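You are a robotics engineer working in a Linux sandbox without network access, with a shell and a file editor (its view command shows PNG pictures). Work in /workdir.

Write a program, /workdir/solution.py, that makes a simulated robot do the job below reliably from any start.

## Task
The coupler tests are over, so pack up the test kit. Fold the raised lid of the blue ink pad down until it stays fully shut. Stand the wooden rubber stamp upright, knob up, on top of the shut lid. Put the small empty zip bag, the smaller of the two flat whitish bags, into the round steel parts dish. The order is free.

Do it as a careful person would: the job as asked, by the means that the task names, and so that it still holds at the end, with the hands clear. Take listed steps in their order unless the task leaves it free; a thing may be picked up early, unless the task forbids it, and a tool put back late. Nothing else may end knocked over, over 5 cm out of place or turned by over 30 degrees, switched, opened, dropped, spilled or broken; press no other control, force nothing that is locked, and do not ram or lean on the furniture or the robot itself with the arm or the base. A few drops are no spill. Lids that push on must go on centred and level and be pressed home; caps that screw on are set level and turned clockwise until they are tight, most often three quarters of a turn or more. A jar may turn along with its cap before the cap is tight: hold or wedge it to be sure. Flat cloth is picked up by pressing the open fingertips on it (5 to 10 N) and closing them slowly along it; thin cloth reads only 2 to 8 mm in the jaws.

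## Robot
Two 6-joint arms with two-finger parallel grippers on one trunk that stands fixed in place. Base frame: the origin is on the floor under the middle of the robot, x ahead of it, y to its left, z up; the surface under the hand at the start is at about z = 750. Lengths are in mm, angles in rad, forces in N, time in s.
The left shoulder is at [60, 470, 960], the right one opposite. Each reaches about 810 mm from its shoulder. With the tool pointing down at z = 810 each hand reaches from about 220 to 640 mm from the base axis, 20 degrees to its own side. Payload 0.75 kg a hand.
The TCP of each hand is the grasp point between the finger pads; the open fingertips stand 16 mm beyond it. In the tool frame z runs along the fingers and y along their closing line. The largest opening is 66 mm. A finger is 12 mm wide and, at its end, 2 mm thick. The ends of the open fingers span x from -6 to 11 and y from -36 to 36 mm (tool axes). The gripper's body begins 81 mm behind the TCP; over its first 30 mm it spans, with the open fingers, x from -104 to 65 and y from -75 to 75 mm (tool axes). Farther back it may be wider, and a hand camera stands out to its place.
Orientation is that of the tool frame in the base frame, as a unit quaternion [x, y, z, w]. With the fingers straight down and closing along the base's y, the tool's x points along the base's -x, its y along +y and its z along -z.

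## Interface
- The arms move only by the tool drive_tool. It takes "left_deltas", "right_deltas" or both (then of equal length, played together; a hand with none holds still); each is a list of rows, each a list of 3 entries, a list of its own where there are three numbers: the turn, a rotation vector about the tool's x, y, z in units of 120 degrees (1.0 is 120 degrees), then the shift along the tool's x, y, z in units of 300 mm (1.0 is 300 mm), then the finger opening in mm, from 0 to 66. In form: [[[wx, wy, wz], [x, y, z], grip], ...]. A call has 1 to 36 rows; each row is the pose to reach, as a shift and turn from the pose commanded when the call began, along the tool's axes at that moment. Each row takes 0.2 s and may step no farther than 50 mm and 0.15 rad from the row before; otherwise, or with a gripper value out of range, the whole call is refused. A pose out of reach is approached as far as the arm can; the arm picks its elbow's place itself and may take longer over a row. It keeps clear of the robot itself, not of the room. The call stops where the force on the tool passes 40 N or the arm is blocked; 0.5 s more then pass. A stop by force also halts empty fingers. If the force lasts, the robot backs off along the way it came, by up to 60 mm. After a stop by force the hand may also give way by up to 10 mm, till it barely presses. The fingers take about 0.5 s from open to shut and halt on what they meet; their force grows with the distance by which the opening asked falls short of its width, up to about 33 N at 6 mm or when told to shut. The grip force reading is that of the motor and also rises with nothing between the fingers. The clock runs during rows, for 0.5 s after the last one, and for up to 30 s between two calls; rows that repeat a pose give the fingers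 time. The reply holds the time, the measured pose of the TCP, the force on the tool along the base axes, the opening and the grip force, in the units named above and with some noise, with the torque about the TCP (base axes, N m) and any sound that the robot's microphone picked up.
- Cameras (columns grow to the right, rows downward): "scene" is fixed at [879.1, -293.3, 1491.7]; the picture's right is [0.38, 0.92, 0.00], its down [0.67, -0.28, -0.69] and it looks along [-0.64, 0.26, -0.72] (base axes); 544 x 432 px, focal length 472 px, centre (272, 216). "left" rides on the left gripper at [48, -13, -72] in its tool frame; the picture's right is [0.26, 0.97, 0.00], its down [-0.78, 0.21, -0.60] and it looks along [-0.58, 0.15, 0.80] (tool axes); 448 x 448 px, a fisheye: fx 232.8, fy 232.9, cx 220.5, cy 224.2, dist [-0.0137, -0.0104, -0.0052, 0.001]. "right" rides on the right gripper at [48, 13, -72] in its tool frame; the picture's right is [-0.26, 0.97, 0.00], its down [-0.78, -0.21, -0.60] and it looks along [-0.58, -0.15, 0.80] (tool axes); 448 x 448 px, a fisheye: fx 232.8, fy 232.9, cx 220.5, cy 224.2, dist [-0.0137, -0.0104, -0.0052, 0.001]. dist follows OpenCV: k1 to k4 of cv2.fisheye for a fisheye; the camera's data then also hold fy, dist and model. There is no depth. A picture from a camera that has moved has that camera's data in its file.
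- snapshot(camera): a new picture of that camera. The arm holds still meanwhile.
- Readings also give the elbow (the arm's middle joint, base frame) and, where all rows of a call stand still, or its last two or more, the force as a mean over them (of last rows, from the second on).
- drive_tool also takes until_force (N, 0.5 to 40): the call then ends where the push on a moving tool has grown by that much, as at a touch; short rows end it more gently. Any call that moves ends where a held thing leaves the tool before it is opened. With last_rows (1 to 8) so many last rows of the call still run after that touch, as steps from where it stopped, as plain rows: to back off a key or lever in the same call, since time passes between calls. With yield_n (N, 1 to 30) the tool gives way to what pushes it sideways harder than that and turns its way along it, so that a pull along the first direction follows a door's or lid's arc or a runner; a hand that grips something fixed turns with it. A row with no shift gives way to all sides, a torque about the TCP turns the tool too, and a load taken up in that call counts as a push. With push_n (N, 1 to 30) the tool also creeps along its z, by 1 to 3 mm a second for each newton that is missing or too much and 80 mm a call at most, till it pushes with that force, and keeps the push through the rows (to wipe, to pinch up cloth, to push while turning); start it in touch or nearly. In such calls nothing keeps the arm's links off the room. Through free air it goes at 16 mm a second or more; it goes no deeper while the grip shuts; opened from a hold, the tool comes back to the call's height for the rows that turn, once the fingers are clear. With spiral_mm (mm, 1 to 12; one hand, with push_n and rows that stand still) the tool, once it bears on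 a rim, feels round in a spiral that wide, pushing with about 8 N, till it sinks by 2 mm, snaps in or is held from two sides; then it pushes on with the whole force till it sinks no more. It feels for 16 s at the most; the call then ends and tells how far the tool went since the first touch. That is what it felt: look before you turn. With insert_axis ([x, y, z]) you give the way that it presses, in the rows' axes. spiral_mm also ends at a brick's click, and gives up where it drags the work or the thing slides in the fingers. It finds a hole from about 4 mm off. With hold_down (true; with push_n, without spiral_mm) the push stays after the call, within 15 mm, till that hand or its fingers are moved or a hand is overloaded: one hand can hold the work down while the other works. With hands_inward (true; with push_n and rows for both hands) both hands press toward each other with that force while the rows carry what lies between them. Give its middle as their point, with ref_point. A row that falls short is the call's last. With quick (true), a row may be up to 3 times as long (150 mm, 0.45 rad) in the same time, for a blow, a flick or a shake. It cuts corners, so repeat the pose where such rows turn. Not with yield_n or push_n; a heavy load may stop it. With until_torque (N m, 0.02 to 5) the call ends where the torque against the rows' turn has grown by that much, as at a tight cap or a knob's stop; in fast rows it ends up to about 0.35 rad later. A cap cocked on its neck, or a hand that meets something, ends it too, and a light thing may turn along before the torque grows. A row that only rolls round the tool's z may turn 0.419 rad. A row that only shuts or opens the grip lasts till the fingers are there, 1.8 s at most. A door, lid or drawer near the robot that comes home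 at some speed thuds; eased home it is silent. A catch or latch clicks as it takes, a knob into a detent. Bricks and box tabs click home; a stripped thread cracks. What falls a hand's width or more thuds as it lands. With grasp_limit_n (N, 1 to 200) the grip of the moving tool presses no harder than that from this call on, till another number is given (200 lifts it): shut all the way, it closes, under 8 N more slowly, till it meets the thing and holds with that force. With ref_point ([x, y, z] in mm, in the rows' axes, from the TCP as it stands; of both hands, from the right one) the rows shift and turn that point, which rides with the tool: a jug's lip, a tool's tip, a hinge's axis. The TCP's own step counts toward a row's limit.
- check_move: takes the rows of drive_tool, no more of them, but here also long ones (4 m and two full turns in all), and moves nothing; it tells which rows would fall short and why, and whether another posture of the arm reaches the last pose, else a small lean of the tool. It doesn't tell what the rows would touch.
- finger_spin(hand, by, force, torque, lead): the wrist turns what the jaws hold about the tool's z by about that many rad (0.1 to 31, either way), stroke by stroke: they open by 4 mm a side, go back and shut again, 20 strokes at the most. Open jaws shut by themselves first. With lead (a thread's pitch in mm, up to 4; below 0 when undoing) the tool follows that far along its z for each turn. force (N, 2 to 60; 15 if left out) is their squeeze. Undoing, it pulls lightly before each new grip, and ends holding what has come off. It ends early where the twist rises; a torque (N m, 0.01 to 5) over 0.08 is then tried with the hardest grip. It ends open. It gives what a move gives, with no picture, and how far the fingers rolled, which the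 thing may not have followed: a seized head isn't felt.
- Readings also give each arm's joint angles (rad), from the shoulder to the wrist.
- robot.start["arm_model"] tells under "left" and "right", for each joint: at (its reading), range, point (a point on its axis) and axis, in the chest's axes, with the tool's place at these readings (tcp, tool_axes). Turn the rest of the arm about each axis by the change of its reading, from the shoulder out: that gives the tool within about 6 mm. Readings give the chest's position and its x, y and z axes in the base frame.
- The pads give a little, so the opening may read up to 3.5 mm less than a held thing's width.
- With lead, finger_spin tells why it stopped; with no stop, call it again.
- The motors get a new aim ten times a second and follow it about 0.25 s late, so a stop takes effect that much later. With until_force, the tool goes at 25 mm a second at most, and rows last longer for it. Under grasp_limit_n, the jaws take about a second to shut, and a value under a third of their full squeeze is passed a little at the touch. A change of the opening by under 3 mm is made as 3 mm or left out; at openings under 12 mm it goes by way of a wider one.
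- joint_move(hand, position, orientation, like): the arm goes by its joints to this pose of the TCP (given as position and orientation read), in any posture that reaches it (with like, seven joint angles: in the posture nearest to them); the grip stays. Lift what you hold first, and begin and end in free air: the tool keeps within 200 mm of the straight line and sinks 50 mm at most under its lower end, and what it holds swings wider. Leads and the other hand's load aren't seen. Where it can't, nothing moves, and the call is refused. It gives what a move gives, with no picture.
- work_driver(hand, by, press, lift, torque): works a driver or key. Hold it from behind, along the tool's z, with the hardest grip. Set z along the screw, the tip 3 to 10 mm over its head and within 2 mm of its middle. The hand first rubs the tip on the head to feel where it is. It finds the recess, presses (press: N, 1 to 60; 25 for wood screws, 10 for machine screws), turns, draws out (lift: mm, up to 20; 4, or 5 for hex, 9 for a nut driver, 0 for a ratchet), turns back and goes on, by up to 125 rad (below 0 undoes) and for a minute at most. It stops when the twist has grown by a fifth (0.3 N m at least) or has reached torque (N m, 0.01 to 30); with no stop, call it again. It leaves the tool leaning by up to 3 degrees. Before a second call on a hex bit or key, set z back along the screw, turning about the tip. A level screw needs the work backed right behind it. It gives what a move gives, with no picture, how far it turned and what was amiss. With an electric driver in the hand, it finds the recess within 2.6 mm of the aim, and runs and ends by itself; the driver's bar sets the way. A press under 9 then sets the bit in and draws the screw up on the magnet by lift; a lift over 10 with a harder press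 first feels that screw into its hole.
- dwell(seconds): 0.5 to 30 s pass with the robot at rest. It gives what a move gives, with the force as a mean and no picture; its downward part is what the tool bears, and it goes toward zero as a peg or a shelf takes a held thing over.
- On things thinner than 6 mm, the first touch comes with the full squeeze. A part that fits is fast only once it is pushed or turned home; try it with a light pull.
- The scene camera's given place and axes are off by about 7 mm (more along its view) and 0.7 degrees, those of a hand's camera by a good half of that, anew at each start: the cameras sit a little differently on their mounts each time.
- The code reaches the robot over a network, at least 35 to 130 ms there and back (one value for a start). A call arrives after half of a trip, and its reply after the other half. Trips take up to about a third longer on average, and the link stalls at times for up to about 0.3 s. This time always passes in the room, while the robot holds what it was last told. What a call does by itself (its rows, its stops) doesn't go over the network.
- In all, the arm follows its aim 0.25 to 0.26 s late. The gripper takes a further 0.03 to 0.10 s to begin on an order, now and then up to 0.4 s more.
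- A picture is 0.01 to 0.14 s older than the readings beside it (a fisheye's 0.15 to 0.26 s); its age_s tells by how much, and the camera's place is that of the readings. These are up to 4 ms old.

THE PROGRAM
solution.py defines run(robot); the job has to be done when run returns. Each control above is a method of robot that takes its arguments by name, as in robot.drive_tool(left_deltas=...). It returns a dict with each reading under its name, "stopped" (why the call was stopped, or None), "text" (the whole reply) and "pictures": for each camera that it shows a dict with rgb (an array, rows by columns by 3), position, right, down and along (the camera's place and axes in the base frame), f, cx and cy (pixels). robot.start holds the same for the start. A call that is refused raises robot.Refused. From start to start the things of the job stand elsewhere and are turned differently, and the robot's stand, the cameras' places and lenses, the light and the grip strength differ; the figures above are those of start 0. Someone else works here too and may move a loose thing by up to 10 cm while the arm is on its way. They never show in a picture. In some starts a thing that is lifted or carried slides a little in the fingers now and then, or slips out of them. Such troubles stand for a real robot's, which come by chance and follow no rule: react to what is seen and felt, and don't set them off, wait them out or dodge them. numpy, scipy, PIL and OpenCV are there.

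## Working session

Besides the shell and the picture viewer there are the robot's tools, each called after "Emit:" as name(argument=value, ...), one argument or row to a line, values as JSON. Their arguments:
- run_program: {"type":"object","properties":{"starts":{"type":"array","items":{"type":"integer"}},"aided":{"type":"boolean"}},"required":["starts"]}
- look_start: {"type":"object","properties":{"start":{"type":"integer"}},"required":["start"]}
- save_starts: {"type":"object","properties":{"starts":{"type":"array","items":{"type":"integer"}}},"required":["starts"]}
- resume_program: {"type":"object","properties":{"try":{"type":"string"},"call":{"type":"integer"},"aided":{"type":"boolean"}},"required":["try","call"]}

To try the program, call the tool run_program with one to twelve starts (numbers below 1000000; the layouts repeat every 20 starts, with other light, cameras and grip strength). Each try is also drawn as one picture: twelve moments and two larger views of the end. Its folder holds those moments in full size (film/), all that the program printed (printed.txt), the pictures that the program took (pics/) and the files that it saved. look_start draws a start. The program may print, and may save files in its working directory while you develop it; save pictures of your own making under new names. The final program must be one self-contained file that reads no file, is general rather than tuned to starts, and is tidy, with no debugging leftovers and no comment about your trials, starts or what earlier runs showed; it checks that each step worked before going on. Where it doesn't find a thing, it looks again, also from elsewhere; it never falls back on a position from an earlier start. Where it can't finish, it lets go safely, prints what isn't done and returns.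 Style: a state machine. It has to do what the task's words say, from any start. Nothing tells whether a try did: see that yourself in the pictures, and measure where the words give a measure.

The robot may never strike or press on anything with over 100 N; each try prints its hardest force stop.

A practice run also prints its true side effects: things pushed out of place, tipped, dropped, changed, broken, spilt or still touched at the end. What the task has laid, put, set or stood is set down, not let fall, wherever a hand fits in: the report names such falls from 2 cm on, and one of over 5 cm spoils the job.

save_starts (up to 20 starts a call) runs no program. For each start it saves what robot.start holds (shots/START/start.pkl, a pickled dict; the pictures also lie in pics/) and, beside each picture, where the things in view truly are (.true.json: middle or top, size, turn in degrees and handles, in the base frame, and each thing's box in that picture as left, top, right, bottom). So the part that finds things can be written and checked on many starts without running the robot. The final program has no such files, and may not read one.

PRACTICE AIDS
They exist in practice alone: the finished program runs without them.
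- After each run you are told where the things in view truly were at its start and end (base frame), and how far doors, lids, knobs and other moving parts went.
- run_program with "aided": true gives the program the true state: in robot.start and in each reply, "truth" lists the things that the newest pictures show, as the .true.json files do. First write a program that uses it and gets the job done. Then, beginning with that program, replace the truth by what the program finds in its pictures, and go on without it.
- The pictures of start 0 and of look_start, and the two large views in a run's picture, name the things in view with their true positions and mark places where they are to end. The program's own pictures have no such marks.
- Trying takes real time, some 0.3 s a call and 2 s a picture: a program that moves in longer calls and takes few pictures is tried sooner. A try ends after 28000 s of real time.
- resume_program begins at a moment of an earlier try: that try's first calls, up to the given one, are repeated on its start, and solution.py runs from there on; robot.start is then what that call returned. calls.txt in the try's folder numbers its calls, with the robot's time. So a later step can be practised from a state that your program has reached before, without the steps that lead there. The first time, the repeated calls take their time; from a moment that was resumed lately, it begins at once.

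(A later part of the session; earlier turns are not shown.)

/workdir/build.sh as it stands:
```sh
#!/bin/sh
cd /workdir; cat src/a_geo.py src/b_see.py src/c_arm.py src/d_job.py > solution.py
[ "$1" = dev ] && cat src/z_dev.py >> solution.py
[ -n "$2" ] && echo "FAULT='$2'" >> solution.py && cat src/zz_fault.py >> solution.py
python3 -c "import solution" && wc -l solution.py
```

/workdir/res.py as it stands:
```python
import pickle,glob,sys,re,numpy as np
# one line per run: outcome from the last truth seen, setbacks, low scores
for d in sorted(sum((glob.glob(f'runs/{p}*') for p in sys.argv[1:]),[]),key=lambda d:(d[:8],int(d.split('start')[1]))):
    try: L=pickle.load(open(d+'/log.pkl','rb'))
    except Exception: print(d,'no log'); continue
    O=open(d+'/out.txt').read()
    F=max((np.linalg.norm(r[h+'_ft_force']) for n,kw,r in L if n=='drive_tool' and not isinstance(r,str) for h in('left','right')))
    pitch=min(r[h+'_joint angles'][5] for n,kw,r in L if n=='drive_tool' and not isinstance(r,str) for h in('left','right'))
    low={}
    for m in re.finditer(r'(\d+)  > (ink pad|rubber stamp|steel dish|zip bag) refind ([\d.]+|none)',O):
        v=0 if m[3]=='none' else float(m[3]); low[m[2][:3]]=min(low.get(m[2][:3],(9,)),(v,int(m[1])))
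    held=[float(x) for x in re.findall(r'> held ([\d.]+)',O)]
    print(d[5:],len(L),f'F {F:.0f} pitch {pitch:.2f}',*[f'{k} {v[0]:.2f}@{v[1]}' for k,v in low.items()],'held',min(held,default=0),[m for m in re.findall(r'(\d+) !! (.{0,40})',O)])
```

```bash
cd /workdir; python3 res.py 028; cat src/b_see.py
```

```text
028_start29 112 F 27 pitch 0.56 ink 0.82@5 rub 0.75@46 zip 0.70@77 ste 0.74@107 held 0.96 []
028_start33 110 F 34 pitch 0.49 ink 0.80@68 rub 0.82@45 zip 0.68@76 ste 0.81@98 held 0.92 []
028_start55 108 F 30 pitch 0.64 ink 0.83@17 rub 0.00@3 zip 0.63@73 ste 0.71@96 held 0.83 []
028_start56 106 F 31 pitch 0.34 ink 0.74@18 rub 0.59@3 zip 0.67@76 ste 0.77@94 held 0.89 []
028_start57 113 F 35 pitch 0.36 ink 0.77@20 rub 0.85@3 zip 0.69@81 ste 0.68@101 held 0.91 []
028_start58 116 F 30 pitch 0.62 ink 0.74@17 rub 0.00@3 zip 0.71@84 ste 0.80@102 held 0.96 []
028_start59 108 F 34 pitch 0.30 ink 0.83@17 rub 0.87@49 zip 0.68@77 ste 0.75@96 held 0.92 []
028_start60 102 F 33 pitch 0.42 ink 0.86@17 rub 0.76@41 zip 0.71@72 ste 0.72@87 held 0.97 []


# ---------------------------------------------------------------- pictures

FINGERTIP = 16.0
FINGER_OUTLINE = np.array([[14.8, 15.2, -14.0], [9.5, 0.0, 16.0], [-0.6, 0.0, 16.0], [-11.0, 2.6, -14.0]])
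FINGER_BLADE = np.vstack([FINGER_OUTLINE, [[18, 25, -33], [18, 5, -33], [-26, 6, -50], [-26, 25, -50]]])
FINGER_ROOT = np.vstack([lathe([(24, 5), (24, 58)], 12)[:, [0, 2, 1]] + [6, 0, -56], box((-34, 20), (4, 70), (-75,))])


def finger(points, side, gap):
    """Points of one finger in the tool frame at the given opening."""
    return (points + [0, gap / 2, 0]) * [1, side, 1]


class View:
    """A picture, its camera, and the colour cues in which things stand out."""

    def __init__(self, picture):
        self.rgb = picture["rgb"].astype(np.float32)
        self.axes = Rotation.from_matrix(np.array([picture[k] for k in ("right", "down", "along")]).T).as_matrix()
        self.eye = np.array(picture["position"], float)
        self.focal = np.array([picture["f"], picture.get("fy", picture["f"])])
        self.centre = np.array([picture["cx"], picture["cy"]])
        self.dist = picture["dist"] if picture.get("model") == "fisheye" else None
        self.pivot = self.eye
        self.doubt = np.diag([0.012, 0.012, 9.0]) ** 2
        red, green, blue = cv2.split(cv2.GaussianBlur(self.rgb, (0, 0), 0.7))
        warm, top = (red + green) / 2, np.maximum(np.maximum(red, green), blue)
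        yellow = (warm - blue) / np.sqrt(np.maximum(warm, blue) + 10)
        self.cues = {"yellow": yellow, "cold": -yellow, "dark": -np.sqrt(top + 5),
                     "white": np.log(np.minimum(red, green) + 20),
                     "red": (red - green - np.maximum(green - blue, 0)) / np.sqrt(red + 10)}
        self.usable = np.zeros(top.shape, np.float32)
        self.usable[2:-2, 2:-2] = 1
        if self.dist is not None:
            rows, columns = np.indices(top.shape)
            self.usable[np.hypot(columns - self.centre[0], rows - self.centre[1]) > 1.07 * self.focal[0]] = 0

    def bend(self, angle):
        s, k = angle * angle, self.dist
        return 1 + s * (k[0] + s * (k[1] + s * (k[2] + s * k[3])))

    def pixels(self, points):
        p = (points - self.eye) @ self.axes
        if self.dist is None:
            return self.centre + self.focal * p[..., :2] / np.maximum(p[..., 2:], 1.0)
        radius = np.hypot(p[..., 0], p[..., 1]) + 1e-9
        angle = np.minimum(np.arctan2(radius, p[..., 2]), 1.6)
        return self.centre + self.focal * p[..., :2] * (angle * self.bend(angle) / radius)[..., None]

    def on_level(self, pixels, height):
        """Where the rays of these pixels meet a level plane; very far off if they miss it."""
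        flat = (pixels - self.centre) / self.focal
        depth = np.ones(flat.shape[:-1])
        if self.dist is not None:
            radius = np.minimum(np.linalg.norm(flat, axis=-1), 1.2) + 1e-9
            angle = radius
            for _ in range(5):
                angle = radius / self.bend(angle)
            depth = radius / np.tan(angle)
        rays = np.concatenate([flat, depth[..., None]], -1) @ self.axes.T
        return self.eye + rays * ((height - self.eye[2]) / np.minimum(rays[..., 2:], -1e-3))

    def shifted(self, tilt, shift):
        """The same picture with its camera turned about the pivot and shifted."""
        other = copy.copy(self)
        other.axes, other.pivot = turn(tilt) @ self.axes, self.pivot + shift
        other.eye = other.pivot + turn(tilt) @ (self.eye - self.pivot)
        return other

    def corrected(self, error):
        """The same picture with an error of tilt (about x and y) and of height put right."""
        return self.shifted(np.r_[error[:2], 0], error[2] * UP)

    def plan(self, cue, places, fine, coarse):
        """A cue seen from above on a map of places, less its wider surroundings (in cells); and where it is seen."""
        pixels = self.pixels(places)
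        seen = (sample(self.usable, pixels) > 0.99).astype(np.float32)
        values = sample(self.cues[cue], pixels) * seen
        near, wide = (cv2.GaussianBlur(values, (0, 0), s) / (cv2.GaussianBlur(seen, (0, 0), s) + 1e-6)
                      for s in (fine, coarse))
        return (near - wide) * seen, seen

    def hide(self, parts, margin=3):
        """Marks what these convex parts cover as not to be looked at."""
        mask = np.zeros(self.usable.shape, np.uint8)
        for part in parts:
            chords = part[:, None, None] + np.linspace(0, 0.5, 4)[:, None] * (part[None, :, None] - part[:, None, None])
            pixels = np.clip(self.pixels(chords.reshape(-1, 3)), -2000, 2000)
            cv2.fillConvexPoly(mask, cv2.convexHull(pixels.round().astype(np.int32)), 1)
        self.usable[cv2.dilate(mask, np.ones((2 * margin + 1,) * 2, np.uint8)) > 0] = 0

    def slopes(self, cue, blur):
        """Smoothed gradient of a cue along the columns and the rows."""
        return [g * self.usable for g in np.gradient(cv2.GaussianBlur(self.cues[cue], (0, 0), blur))[::-1]]

    def normals(self, points, ways):
        """Pixels of outline points and the outward normals there."""
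        pixels = self.pixels(points)
        along = unit(self.pixels(points + 0.2 * ways) - pixels + 1e-9)
        return pixels, np.stack([along[..., 1], -along[..., 0]], -1)

    def edges(self, cue, contrast, pixels, normals, reach):
        """Offset and strength (0 to 1) of the nearest outward fall of a cue, and where it can be seen."""
        steps = np.arange(-reach - 1, reach + 1.01, 0.5)
        values = sample(self.cues[cue], pixels[:, None] + steps[:, None] * normals[:, None])
        fall, steps = (values[:, :-4] - values[:, 4:]) / 2, steps[2:-2]
        rows = np.arange(len(pixels))
        best = np.argmax(fall * np.exp(-0.5 * (steps / reach) ** 2), 1)
        for _ in range(3):
            best = np.clip(best, 1, len(steps) - 2)
            before, peak, after = (fall[rows, best + k] for k in (-1, 0, 1))
            offset = steps[best] + 0.5 * np.clip(0.5 * (before - after) / np.minimum(before - 2 * peak + after, -1e-6), -1, 1)
            best = best + np.argmax([before, peak, after], 0) - 1
        seen = (sample(self.usable, pixels) > 0.99) & (sample(self.usable, pixels + offset[:, None] * normals) > 0.99)
        return offset, np.clip(peak / contrast, 0, 1) * seen, seen


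def mount_offset(view, tcp, rotation, gap):
    """How far a hand camera sits from its given place (tool axes), judged by the fingers; with a score."""
    starts, ends = [], []
    for side in (-1, 1):
        chain = finger(FINGER_OUTLINE, side, gap)[::-side]
        for a, b, count in zip(chain, chain[1:], (12, 5, 12)):
            starts += [a + (b - a) * (k + 1) / (count + 1) for k in range(count)]
            ends += [unit(b - a)] * count
    points, ways = np.array(starts) @ rotation.T + tcp, np.array(ends) @ rotation.T

    def outline(offset):
        return view.normals(points - rotation @ offset, ways)

    pixels, normals = (a.reshape(2, -1, 2) for a in outline(np.zeros(3)))
    shifts = grid(26, 2)
    falls = fall_along(view.slopes("dark", 2.0), pixels + shifts[:, None, None], normals)
    middles = pixels.mean(1) + shifts[np.clip(falls, -0.3, 1).mean(2).argmax(0)]
    offset = least_squares(lambda o: np.r_[(outline(o)[0].reshape(2, -1, 2).mean(1) - middles).ravel(), o / 3],
                           np.zeros(3)).x
    for reach in (5, 3, 2):
        pixels, normals = outline(offset)
        miss, weight, _ = view.edges("dark", 1.5, pixels, normals, reach)
        found = pixels + miss[:, None] * normals
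        offset = least_squares(lambda o: np.r_[((outline(o)[0] - found) * normals).sum(1) * weight, o / 5],
                               offset, loss="cauchy").x
    return offset, float(np.mean(weight * np.exp(-miss ** 2 / 2)))


def grid(half, step):
    ticks = np.arange(-np.floor(half / step), np.floor(half / step) + 1) * step
    return np.stack(np.meshgrid(ticks, ticks), -1).reshape(-1, 2)


def chart(middle, half, cell):
    """A square map of level places about a point, with x along its columns and y along its rows."""
    flat = grid(half, cell)
    return (np.pad(flat, ((0, 0), (0, 1))) + middle).reshape(-1, math.isqrt(len(flat)), 3)


def robust(misses):
    return np.sign(misses) * np.sqrt(np.log1p(misses ** 2))


def level(before, view, spot):
    """Tilt and height error of a hand camera, from how the desk's grain moved between two pictures; or None."""
    places = chart(spot, 90, 0.6)
    spread = np.array([0.06, 0.06, 6, 0.01, 0.01, 0.01, 1.5, 1.5, 0.7])

    def cameras(values):
        error = values * spread
        return before.corrected(error).shifted(error[3:6], error[6:]), view.corrected(error)

    def misses(values):
        first, second = cameras(values)
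        return np.r_[robust((first.pixels(second.on_level(now, spot[2])) - then).ravel() / soft), values]

    values = np.zeros(9)
    for soft, levels in ((1.0, 2), (0.4, 0), (0.3, 0)):
        pair, grains, both = cameras(values), [], 1
        for camera in pair:
            grain, seen = camera.plan("white", places, 1.0, 5.0)
            grain /= np.sqrt(cv2.GaussianBlur(grain ** 2, (0, 0), 10)) + 0.003
            grains.append(np.clip(128 + 40 * grain, 0, 255).astype(np.uint8))
            both = both * cv2.erode(seen, np.ones((25, 25), np.uint8))
        marks = cv2.goodFeaturesToTrack(grains[0], 450, 0.1, 9, mask=both.astype(np.uint8), blockSize=15)
        if marks is None or len(marks) < 60:
            return None
        moved, _, unlike = cv2.calcOpticalFlowPyrLK(*grains, marks, None, winSize=(25, 25), maxLevel=levels)
        good = unlike.ravel() <= np.percentile(unlike, 70)
        then, now = (camera.pixels(places[0, 0] + 0.6 * np.pad(cells[good, 0], ((0, 0), (0, 1))))
                     for camera, cells in zip(pair, (marks, moved)))
        result = least_squares(misses, values)
        values = result.x
    return (values * spread)[:3] if np.median(np.abs(result.fun)) < 0.6 else None


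def fall_along(slopes, pixels, normals):
    return -(sample(slopes[0], pixels) * normals[..., 0] + sample(slopes[1], pixels) * normals[..., 1])


def silhouette(parts, view, spacing):
    """Samples along the outline of a union of convex parts, each as two vertex numbers and a share between them."""
    points = np.vstack(parts)
    forward = unit(points.mean(0) - view.eye)
    across = unit(np.cross(view.axes[:, 1], forward))
    local = (points - view.eye) @ np.array([across, np.cross(forward, across), forward]).T
    local[:, 2] = np.maximum(local[:, 2], 5.0)
    flat = (view.focal[0] * local[:, :2] / local[:, 2:]).astype(np.float32)
    pixels = view.pixels(points)
    first = np.cumsum([0] + [len(part) for part in parts])
    hulls = [a + cv2.convexHull(flat[a:b], returnPoints=False).ravel() for a, b in zip(first, first[1:])]
    samples = []
    for hull in hulls:
        after = np.roll(hull, -1)
        lengths = np.linalg.norm(pixels[after] - pixels[hull], axis=1) + 1e-6
        ends = np.cumsum(lengths)
        at = np.arange(min(spacing, ends[-1]) / 2, ends[-1], spacing)
        edge = np.searchsorted(ends, at)
        i, j, share = hull[edge], after[edge], 1 - (ends[edge] - at) / lengths[edge]
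        spots = local[i] + share[:, None] * (local[j] - local[i])
        spots = view.focal[0] * spots[:, :2] / spots[:, 2:]
        outside = np.ones(len(spots), bool)
        for other in hulls:
            if other is not hull:
                corners = flat[other]
                sides = unit(np.roll(corners, -1, 0) - corners + 1e-6)
                gaps = spots[:, None] - corners
                outside &= (sides[:, 0] * gaps[..., 1] - sides[:, 1] * gaps[..., 0]).min(1) < -0.3
        samples.append((i[outside], j[outside], share[outside, None]))
    return [np.concatenate(column) for column in zip(*samples)]


# ---------------------------------------------------------------- things

X, Y, Z, YAW, ROLL, PITCH, LID = range(7)


def attitude(pose):
    return Rotation.from_euler("ZXY", pose[YAW:LID]).as_matrix()


def pose_of(position, rotation):
    return np.r_[position, Rotation.from_matrix(rotation).as_euler("ZXY"), 0]


class Thing:
    """A known shape. Its pose is x, y, z, yaw, roll, pitch and the angle of a lid."""

    cue, contrast, least_score = "cold", 1.0, 0.5
    yaws = np.radians(np.arange(0, 360, 12))
    leeway = np.array([40, 40, 0, 0.5, 0, 0, 0])

    def __init__(self):
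        self.pose, self.lost = None, True

    @property
    def sure_score(self):
        return self.least_score + 0.2

    def shape(self, pose):
        return self.solids

    def parts(self, pose):
        rotation = attitude(pose)
        return [part @ rotation.T + pose[:3] for part in self.shape(pose)]

    def stances(self):
        """The ways it is expected to rest, as z, roll, pitch and lid angle."""
        return [(self.height, 0, 0, 0)]

    def all_stances(self):
        """Every way it can rest."""
        return self.stances()

    def can_rest(self, pose):
        return True

    def search(self, view, thorough=False, near=None):
        """The best sighting in a view, or None."""
        spots = view.on_level(peaks(*self.hints(view), 25).astype(float), self.middle)
        spots = [spot for spot in spots if on_desk(spot) and (near is None or apart(spot, near) < 190)]
        guesses = []
        for z, roll, pitch, lid in self.all_stances() if thorough else self.stances():
            for yaw in self.yaws:
                pose = np.array([0, 0, z, yaw, roll, pitch, lid])
                points = np.vstack(self.parts(pose))
                middle = (points.min(0) + points.max(0)) / 2
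                guesses += [pose + np.pad((view.on_level(view.pixels(spot), middle[2]) - middle)[:2], (0, 5))
                            for spot in spots[:12]]
        return best_fit(view, self, guesses, 42.0, 6)

    def variants(self):
        return [self.pose]

    def refind(self, view):
        """A sighting at its last place or near it, or None. Right at that place a faint one will do."""
        still = fit(view, self, self.pose)
        here = best_of([still, best_fit(view, self, self.variants(), 14.0, 2)], self.least_score)
        if here and here.score > self.sure_score:
            return here
        faint = still.score > 0.7 * self.least_score and apart(still.pose, self.pose) < 8
        return best_of([here, self.search(view, near=self.pose)]) or (still if faint else None)


class Pad(Thing):
    """The origin is under the middle of the tray; the hinge runs along its x, on the side of its +y."""

    name, height, middle = "ink pad", DESK, DESK + 22
    contrast, least_score = 1.2, 0.6
    hinge, lid_length, top = np.array([0.0, 36.0, 9.0]), 70.5, 18.0
    fixed = [box((-54.7, 54.7), (-35, 36.3), (0, 9.6)), box((-51, 51), (-31, 31), (1, 14)),
             box((-38.6, -22.6), (33, 37.9), (6.5, 11.5)), box((22.6, 38.6), (33, 37.9), (6.5, 11.5))]
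    lid = box((-55.5, 55.5), (-lid_length, -0.3), (0, 8.5))
    shut = False

    @property
    def leeway(self):
        return np.array([40, 40, 0, 0.5, 0, 0, 0 if self.shut else 0.3])

    def shape(self, pose):
        return self.fixed + [self.lid @ turn([-pose[LID], 0, 0]).T + self.hinge]

    def stances(self):
        return [(DESK, 0, 0, np.radians(110) if self.pose is None else self.pose[LID])]

    def variants(self):
        return [self.pose + np.eye(7)[LID] * change for change in np.radians([0] if self.shut else [0, -5, 5, -10, 10])]

    def all_stances(self):
        return [(DESK, 0, 0, angle) for angle in np.radians([0] if self.shut else [0, 25, 50, 80, 110, 140, 170])]

    @property
    def forward(self):
        """The level way from the hinge to the front of the tray."""
        return heading(self.pose[YAW] - np.pi / 2)

    @property
    def pivot(self):
        return self.pose[:3] + attitude(self.pose) @ self.hinge

    def carries(self, point, margin=0.0):
        """Whether a point is over the shut lid, by so much within its edges."""
        return self.shut and all(np.abs((point[:3] - self.pose[:3]) @ attitude(self.pose))[:2] < np.array([55, 35]) - margin)

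    def hints(self, view):
        return cv2.GaussianBlur(np.clip(view.cues["cold"] - 1.5, 0, 2) * view.usable, (0, 0), 9), 0.3


class Stamp(Thing):
    """The origin is the middle of the knob; z points from the block to the knob."""

    name, foot, knob = "rubber stamp", 64.0, 14.5
    height, middle = DESK + foot, DESK + 35
    cue, contrast, least_score = "yellow", 0.45, 0.55
    yaws = np.radians(np.arange(0, 180, 15))
    solids = [np.vstack([box((-30, 30), (-12.9, 12.9), (-59, -45)), box((-28.7, 28.7), (-14.2, 14.2), (-59, -45)),
                         box((-28.7, 28.7), (-12.9, 12.9), (-60.3, -43.7))]),
              lathe([(8.3, -43.7), (6, -31)], 12), lathe([(6, -31), (7.1, -18)], 12),
              lathe([(7.1, -18), (12.1, -9), (14.1, -2), (13.5, 4), (11.8, 8.7), (6, 12)])]

    def __init__(self, pad=None):
        super().__init__()
        self.pad, self.upset = pad, False

    @property
    def axis(self):
        return attitude(self.pose)[:, 2]

    @property
    def lying(self):
        return self.pose is not None and self.axis[2] < 0.7

    def stances(self):
        return [stance for stance in self.all_stances() if self.upset or (stance[0] < self.height) == self.lying]

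    def all_stances(self):
        ways = [(self.foot, 0, 0)] + [(self.knob, roll, 0) for roll in (90, -90)] + [(self.knob, 0, pitch) for pitch in (108, -108)]
        return [(DESK + rise + z, np.radians(roll), np.radians(pitch), 0)
                for rise in [0] + [self.pad.top] * self.pad.shut for z, roll, pitch in ways]

    def can_rest(self, pose):
        block = self.parts(pose)[0]
        return self.pad.carries(block.mean(0)) == (block[:, 2].min() > DESK + self.pad.top - 2)

    def hints(self, view):
        yellow = view.cues["yellow"]
        around = cv2.medianBlur(np.clip(yellow * 16, 0, 255).astype(np.uint8), 91).astype(np.float32) / 16
        return cv2.GaussianBlur(np.clip(yellow - np.maximum(around, 2), 0, 3) * view.usable, (0, 0), 4), 0.25


class Block(Stamp):
    """The part of a held stamp that shows clearly below the fingers."""

    solids = Stamp.solids[:1]
    leeway = np.array([1.5, 1.5, 4, 0.25, 0.1, 0.1, 0])


class Dish(Thing):
    """The origin is the middle of the rim."""

    name, height, middle, floor, radius = "steel dish", DESK + 41, DESK + 30, DESK + 14, 75.5
    contrast, least_score = 0.5, 0.45
    yaws, leeway = [0.0], np.array([40, 40, 0, 0, 0, 0, 0])
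    solids = [lathe([(radius, 0)], 48)]

    def hints(self, view):
        """Votes, on a map of the desk, of the edges from grey to wood for the middle of a rim."""
        cell = 3.0
        places = np.stack(np.meshgrid(np.arange(60, 860, cell), np.arange(-800, 800, cell), [self.height]), -1)[:, :, 0]
        pixels = view.pixels(places)
        plan = cv2.GaussianBlur(sample(view.cues["cold"], pixels), (0, 0), 1.0)
        slopes = np.array(np.gradient(plan)[::-1]) * sample(view.usable, pixels)
        slopes /= np.maximum(np.hypot(*slopes), self.contrast)
        offsets = np.array(np.meshgrid(*[np.arange(-30, 31) * cell] * 2))
        distance = np.hypot(*offsets) + 1e-6
        ring = np.exp(-0.5 * ((distance - self.radius) / 3) ** 2)
        votes = -sum(cv2.filter2D(s, -1, o / distance * ring / ring.sum()) for s, o in zip(slopes, offsets))
        spots = view.on_level(np.stack(np.indices(view.usable.shape)[::-1], -1), self.middle)
        return sample(votes, (spots[..., :2] - places[0, 0, :2]) / cell), 0.15


class Sighting:
    """A fitted pose with its score, the share of it in view, and the camera's error that it implies."""

    def __init__(self, pose, score, share=1.0, error=np.zeros(3), doubt=None):
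        self.pose, self.score, self.share, self.error, self.doubt = pose, score, share, error, doubt


def fit(view, thing, pose, doubt=None):
    """Draws a thing's outline onto the edges in a view, letting the camera's tilt and height give as well."""
    free = np.flatnonzero(thing.leeway)
    spread = np.linalg.cholesky(view.doubt if doubt is None else doubt)

    def unpack(values):
        moved = pose.copy()
        moved[free] += values[4:] * thing.leeway[free]
        return moved, spread @ values[:3]

    def parts(values):
        moved, error = unpack(values)
        tilt = turn([error[0], error[1], 0])
        return [(part - view.pivot - error[2] * UP) @ tilt + view.pivot for part in thing.parts(moved)]

    def misses(values):
        points = np.vstack(parts(values))
        gaps = view.pixels(points[i] + share * (points[j] - points[i])) - found
        miss = ((gaps * normals).sum(1) + 0.35 * values[3]) / soft
        return np.r_[robust(miss) * soft * weight, values]

    values = np.zeros(4 + len(free))
    nearness = max(1.0, view.focal[0] / np.linalg.norm(np.vstack(parts(values)).mean(0) - view.eye) / 1.3)
    for reach in (9 * nearness, 5 * nearness, 3, 2):
        now = parts(values)
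        i, j, share = silhouette(now, view, 3.0)
        points = np.vstack(now)
        pixels, normals = view.normals(points[i] + share * (points[j] - points[i]), unit(points[j] - points[i]))
        offset, strength, seen = view.edges(thing.cue, thing.contrast, pixels, normals, reach)
        if strength.sum() < 8:
            return Sighting(pose, 0.0)
        found, soft = pixels + offset[:, None] * normals, reach / 2.5
        weight = strength * min(2.0, 12 / np.sqrt(np.sum(strength ** 2)))
        result = least_squares(misses, values, method="lm", max_nfev=60)
        values = result.x
    score = np.sum(strength * np.exp(-0.35 * offset ** 2 / nearness)) / max(seen.sum(), 0.6 * len(seen))
    covariance = np.linalg.inv(result.jac.T @ result.jac)[:3, :3]
    moved, error = unpack(values)
    return Sighting(moved, float(score), seen.mean(), error, spread @ covariance @ spread.T)


def match(view, thing, slopes, pose, half):
    """Shifts a pose over the desk to where its outline lies best on edges; with a measure of how well."""
    parts = thing.parts(pose)
    points = np.vstack(parts)
    step = max(2.5 * np.linalg.norm(points.mean(0) - view.eye) / view.focal[0], half / 14)
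    shifts = np.pad(grid(half, step), ((0, 0), (0, 1)))
    i, j, share = silhouette(parts, view, max(3.0, np.ptp(view.pixels(points), axis=0).sum() / 28))
    rim = points[i] + share * (points[j] - points[i])
    normals = view.normals(rim, unit(points[j] - points[i]))[1]
    falls = fall_along(slopes, view.pixels(rim + shifts[:, None]), normals)
    scores = np.clip(falls / (0.7 * thing.contrast), -0.3, 1).mean(1)
    return scores.max(), pose + np.pad(shifts[scores.argmax()], (0, 4))


def best_fit(view, thing, guesses, half, count):
    """The best sighting that comes of the most promising of some guessed poses, or None."""
    slopes = view.slopes(thing.cue, 1.8)
    ranked = sorted((match(view, thing, slopes, pose, half) for pose in guesses), key=lambda entry: -entry[0])
    poses = [pose for _, pose in ranked if thing.can_rest(pose)]
    return best_of([fit(view, thing, pose) for pose in poses[:count]], thing.least_score)


def best_of(sightings, least=0.0):
    return max((s for s in sightings if s and s.score > least), key=lambda s: s.score * np.sqrt(s.share), default=None)


def peaks(image, least, window):
    """Columns and rows of the local maxima of an image, the highest first."""
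    rows, columns = np.nonzero((image == cv2.dilate(image, np.ones((window, window), np.uint8))) & (image > least))
    return np.c_[columns, rows][np.argsort(-image[rows, columns])]


def on_desk(spot):
    return 170 < spot[0] < 800 and abs(spot[1]) < 720


def apart(a, b):
    return float(np.hypot(a[0] - b[0], a[1] - b[1]))


class Bag:
    """Clear film with a white rim and a white band; a red stripe runs along the edge on the side of its +x."""

    name, height, least_score, sure_score, cell = "zip bag", MAT, 0.42, 0.62, 1.5
    half_length, half_width, band, stripe = 22.5, 26.0, 2.3, 19.0

    def __init__(self):
        self.pose, self.lost, self.creased = None, True, False

    def pattern(self, yaw):
        """How the flat bag looks from above in the white and in the red cue, and the window to compare in."""
        x, y, _ = np.moveaxis(chart(np.zeros(3), 45, self.cell / 3) @ turn(yaw * UP), -1, 0)
        outside = np.maximum(np.abs(x) - self.half_length, np.abs(y) - self.half_width)
        red = (np.abs(x - self.stripe) < 1.1) & (outside < 0)
        white = (outside < 0) * (1.0 + 0.8 * (outside > -1.2) + 0.9 * (np.abs(x - self.band) < 2) - 2.5 * red)
        images = [image.astype(np.float32) for image in (white, red)]
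        window = (outside[::3, ::3] < 7).astype(np.float32)
        return [(cv2.GaussianBlur(i, (0, 0), 3.5) - cv2.GaussianBlur(i, (0, 0), 15))[::3, ::3] * window
                for i in images], window

    def rim_share(self, view, pose):
        """How much of the worst of the three white sides shows lighter inside than outside."""
        shares = []
        for angle, distance in ((np.pi, self.half_length), (np.pi / 2, self.half_width), (-np.pi / 2, self.half_width)):
            out = heading(pose[YAW] + angle)
            line = pose[:3] + np.linspace(-15, 15, 11)[:, None] * np.cross(UP, out)
            pixels = view.pixels(line + (distance + np.arange(-4.0, 7.5))[:, None, None] * out)
            values, seen = sample(view.cues["white"], pixels), sample(view.usable, pixels).min(0) > 0.99
            lighter = values[:7].max(0) - values[8:].max(0) > 0.012
            shares.append((np.sum(lighter & seen) + 0.5 * np.sum(~seen)) / len(seen))
        return min(shares)

    def find_flat(self, view, near, within):
        places = chart(near[:3], within + 40, self.cell)
        plans = [view.plan(cue, places, 0.8, 5.0)[0] for cue in ("white", "red")]
        yaws, layers = np.radians(np.arange(0, 360, 6)), []
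        for yaw in yaws:
            patterns, window = self.pattern(yaw)
            layers.append(sum(share * cv2.filter2D(plan, -1, pattern / np.linalg.norm(pattern))
                              / np.sqrt(np.abs(cv2.filter2D(plan ** 2 + floor ** 2, -1, window)))
                              for plan, pattern, floor, share in zip(plans, patterns, (0.008, 0.05), (0.6, 0.4))))
        scores, turns, sightings = np.max(layers, 0), np.argmax(layers, 0), []
        for column, row in peaks(scores, self.least_score, 9)[:20]:
            pose = np.r_[places[row, column], yaws[turns[row, column]], 0, 0, 0]
            if on_desk(pose):
                sightings.append(Sighting(pose, scores[row, column] * min(1.0, 0.5 + 0.65 * self.rim_share(view, pose))))
        return best_of(sightings, self.least_score)

    def find_stripe(self, view, near, within):
        """A creased bag, by its thin red line and the white lines beside it; near gives the height too."""
        places = chart(near[:3] + 5 * UP, within + 30, 1.0)
        pixels = view.pixels(places)
        seen = cv2.erode((sample(view.usable, pixels) > 0.99).astype(np.uint8), np.ones((5, 5), np.uint8))
        disk = cv2.getStructuringElement(cv2.MORPH_ELLIPSE, (9, 9))
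        redness, light = (sample(view.cues[cue], pixels) for cue in ("red", "white"))
        red, white = (cv2.morphologyEx(plan, cv2.MORPH_TOPHAT, disk) * seen for plan in (redness, light))
        line = (red > 1.0) & (redness > 1.0)
        count, labels = cv2.connectedComponents(cv2.dilate(line.astype(np.uint8), disk))
        sightings = []
        for label in range(1, count):
            piece = line & (labels == label)
            middle, length = places[piece].mean(0), np.linalg.norm(np.ptp(places[piece], axis=0))
            if 10 < length < 70 and apart(middle, near) < within:
                along = np.linalg.svd(places[piece] - middle, full_matrices=False)[2][0]
                beside = (np.abs((places - middle) @ along) < length / 2) & (seen > 0)

                def film(way):
                    strip = beside & (np.abs((places - middle) @ way - 14) < 9)
                    return np.minimum(white[strip], 0.25).mean() + 0.3 * np.median(light[strip]) if strip.sum() > 40 else 0

                middle = middle + 16 * max((side * np.cross(UP, along) for side in (-1, 1)), key=film)
                score = self.sure_score * min(1.0, 0.6 + red[piece].sum() / 400)
                sightings.append(Sighting(np.r_[middle[:2], near[2], 0, 0, 0, 0], score))
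        return best_of(sightings, self.least_score + 0.06)

    def search(self, view, thorough=False):
        middle = np.array([480.0, -150.0, MAT])
        flat = self.find_flat(view, middle, 380)
        return best_of([flat, self.find_stripe(view, middle, 380)]) if self.creased or thorough else flat

    def refind(self, view):
        """A sighting at its last place or, if it is a clear one, near it; or None."""
        flat = self.find_flat(view, self.pose, 130)
        if flat and flat.score > 0.55:
            return flat
        here = self.find_flat(view, self.pose, 0)
        if here and here.score > 0.48:
            return here
        return self.find_stripe(view, self.pose, 130 if self.creased else 35) or here
```

View /workdir/runs/028_start58/film.png

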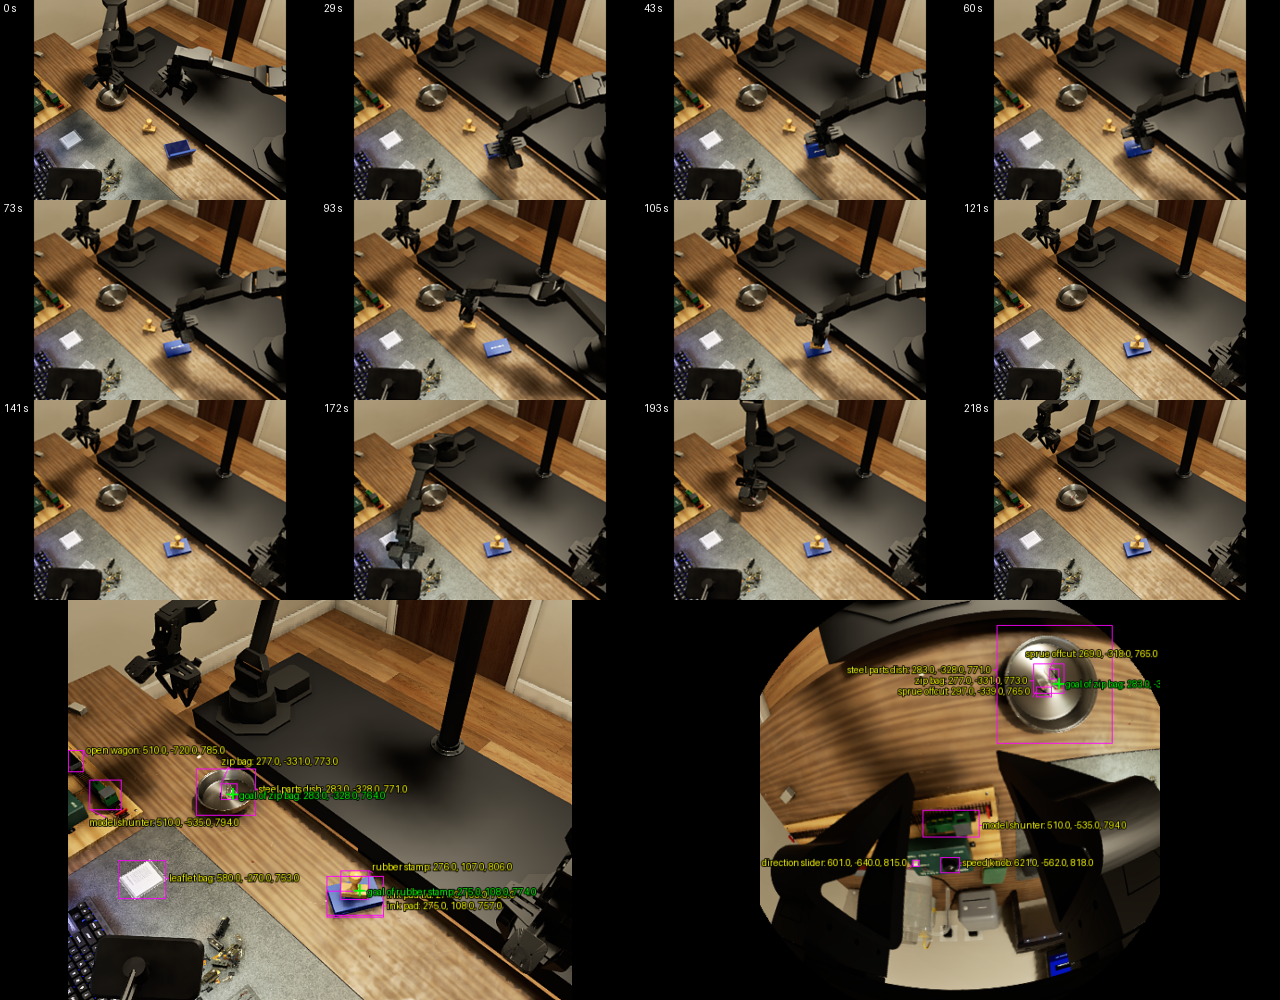

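```bash
cd /workdir; cat t46.py; cat src/zz_fault.py; python3 t46.py 028 2>&1 | tail -40
```

```text
import pickle,glob,sys,re,numpy as np
for d in sorted(sum((glob.glob(f'runs/{p}*') for p in sys.argv[1:]),[])):
    L=pickle.load(open(d+'/log.pkl','rb')); O=open(d+'/out.txt').read()
    a=[int(x) for x in re.findall(r'(\d+) == carry_bag',O)]; b=[int(x) for x in re.findall(r'(\d+) == check_bag',O)]
    if not a: continue
    out=[]
    for k in range(a[0],b[0]+1):
        n,kw,r=L[k]
        t=[t for t in r.get('truth',[]) if t['name']=='zip bag']
        if n=='drive_tool' and t and r['right_finger_gap']<12:
            c=np.array(t[0]['own_corners']); out.append(f"{r['right_position'][2]:.0f}:{t[0]['centre'][2]:.0f}/{c[:,2].min():.0f}")
    print(d[9:],*out)
# ---- fault injection (practice only)
def inject(name,f):
    old=getattr(Job,name); st={'n':0}
    @functools.wraps(old)
    def g(self):
        st['n']+=1
        if st['n']==1:
            rng=np.random.default_rng(int(abs(self.robot.start['right_position'][0]*1000)))
            note('** fault',name); f(self,rng); raise Setback('injected')
        return old(self)
    setattr(Job,name,g)
def topple(job,rng):
    a=job.arm; p,r=a.position,a.rotation
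    ax=r@job.hold[1][:,0]*rng.choice([-1,1]); spin=turn(rng.uniform(-1.5,1.5)*UP); ax=spin@ax
    q=np.r_[p[:2],DESK+76]
    a.go((p,spin@r),(q,turn(ax*np.radians(38))@spin@r),step=10.)
    a.set_grip(OPEN,OPEN); a.rise(DESK+130); a.set_grip(15)
def drop_stamp(job,rng):
    a=job.arm; p,r=job.setting(14); d=apart(p,a.position); f=1-min(1,rng.uniform(15,90)/d)
    a.go((a.position+f*(p+12*UP-a.position),r),step=22.); a.set_grip(OPEN); a.rise(DESK+140); a.set_grip(15)
def drop_bag(job,rng):
    a=job.arm; p,r=job.over_dish(job.dish.height+45); d=apart(p,a.position); f=rng.uniform(0.1,1-100/d); q=a.position+f*(p-a.position)
    a.go((q,a.pointing(q,job.lean(q),rng.uniform(-1,1))),step=22.); a.set_grip(50,50); a.set_grip(0)
if 'topple' in FAULT: inject('carry_stamp',topple)
if 'stamp' in FAULT: inject('carry_stamp',drop_stamp)
if 'bag' in FAULT: inject('carry_bag',drop_bag)
start29 803:785/774 831:817/803 826:811/798 790:776/764 792:778/764 792:769/764
start33 796:783/768 826:813/791 789:776/764 789:770/764
start55 802:789/775 829:817/803 826:814/801 790:778/764 792:780/766 792:772/765
start56 802:787/773 830:814/798 790:776/764 790:770/764
start57 802:786/774 830:816/797 790:776/764 791:777/764 791:771/764
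start58 800:789/776 828:816/801 789:777/764 789:774/764
start59 801:789/774 827:814/796 791:777/764 792:779/764 792:771/764
start60 807:793/779 828:815/802 790:776/764 792:779/766 792:772/766
```

```bash
cd /workdir; cp -r src src_v4; ./build.sh dev "stamp bag"
```

```text
1547 solution.py
```

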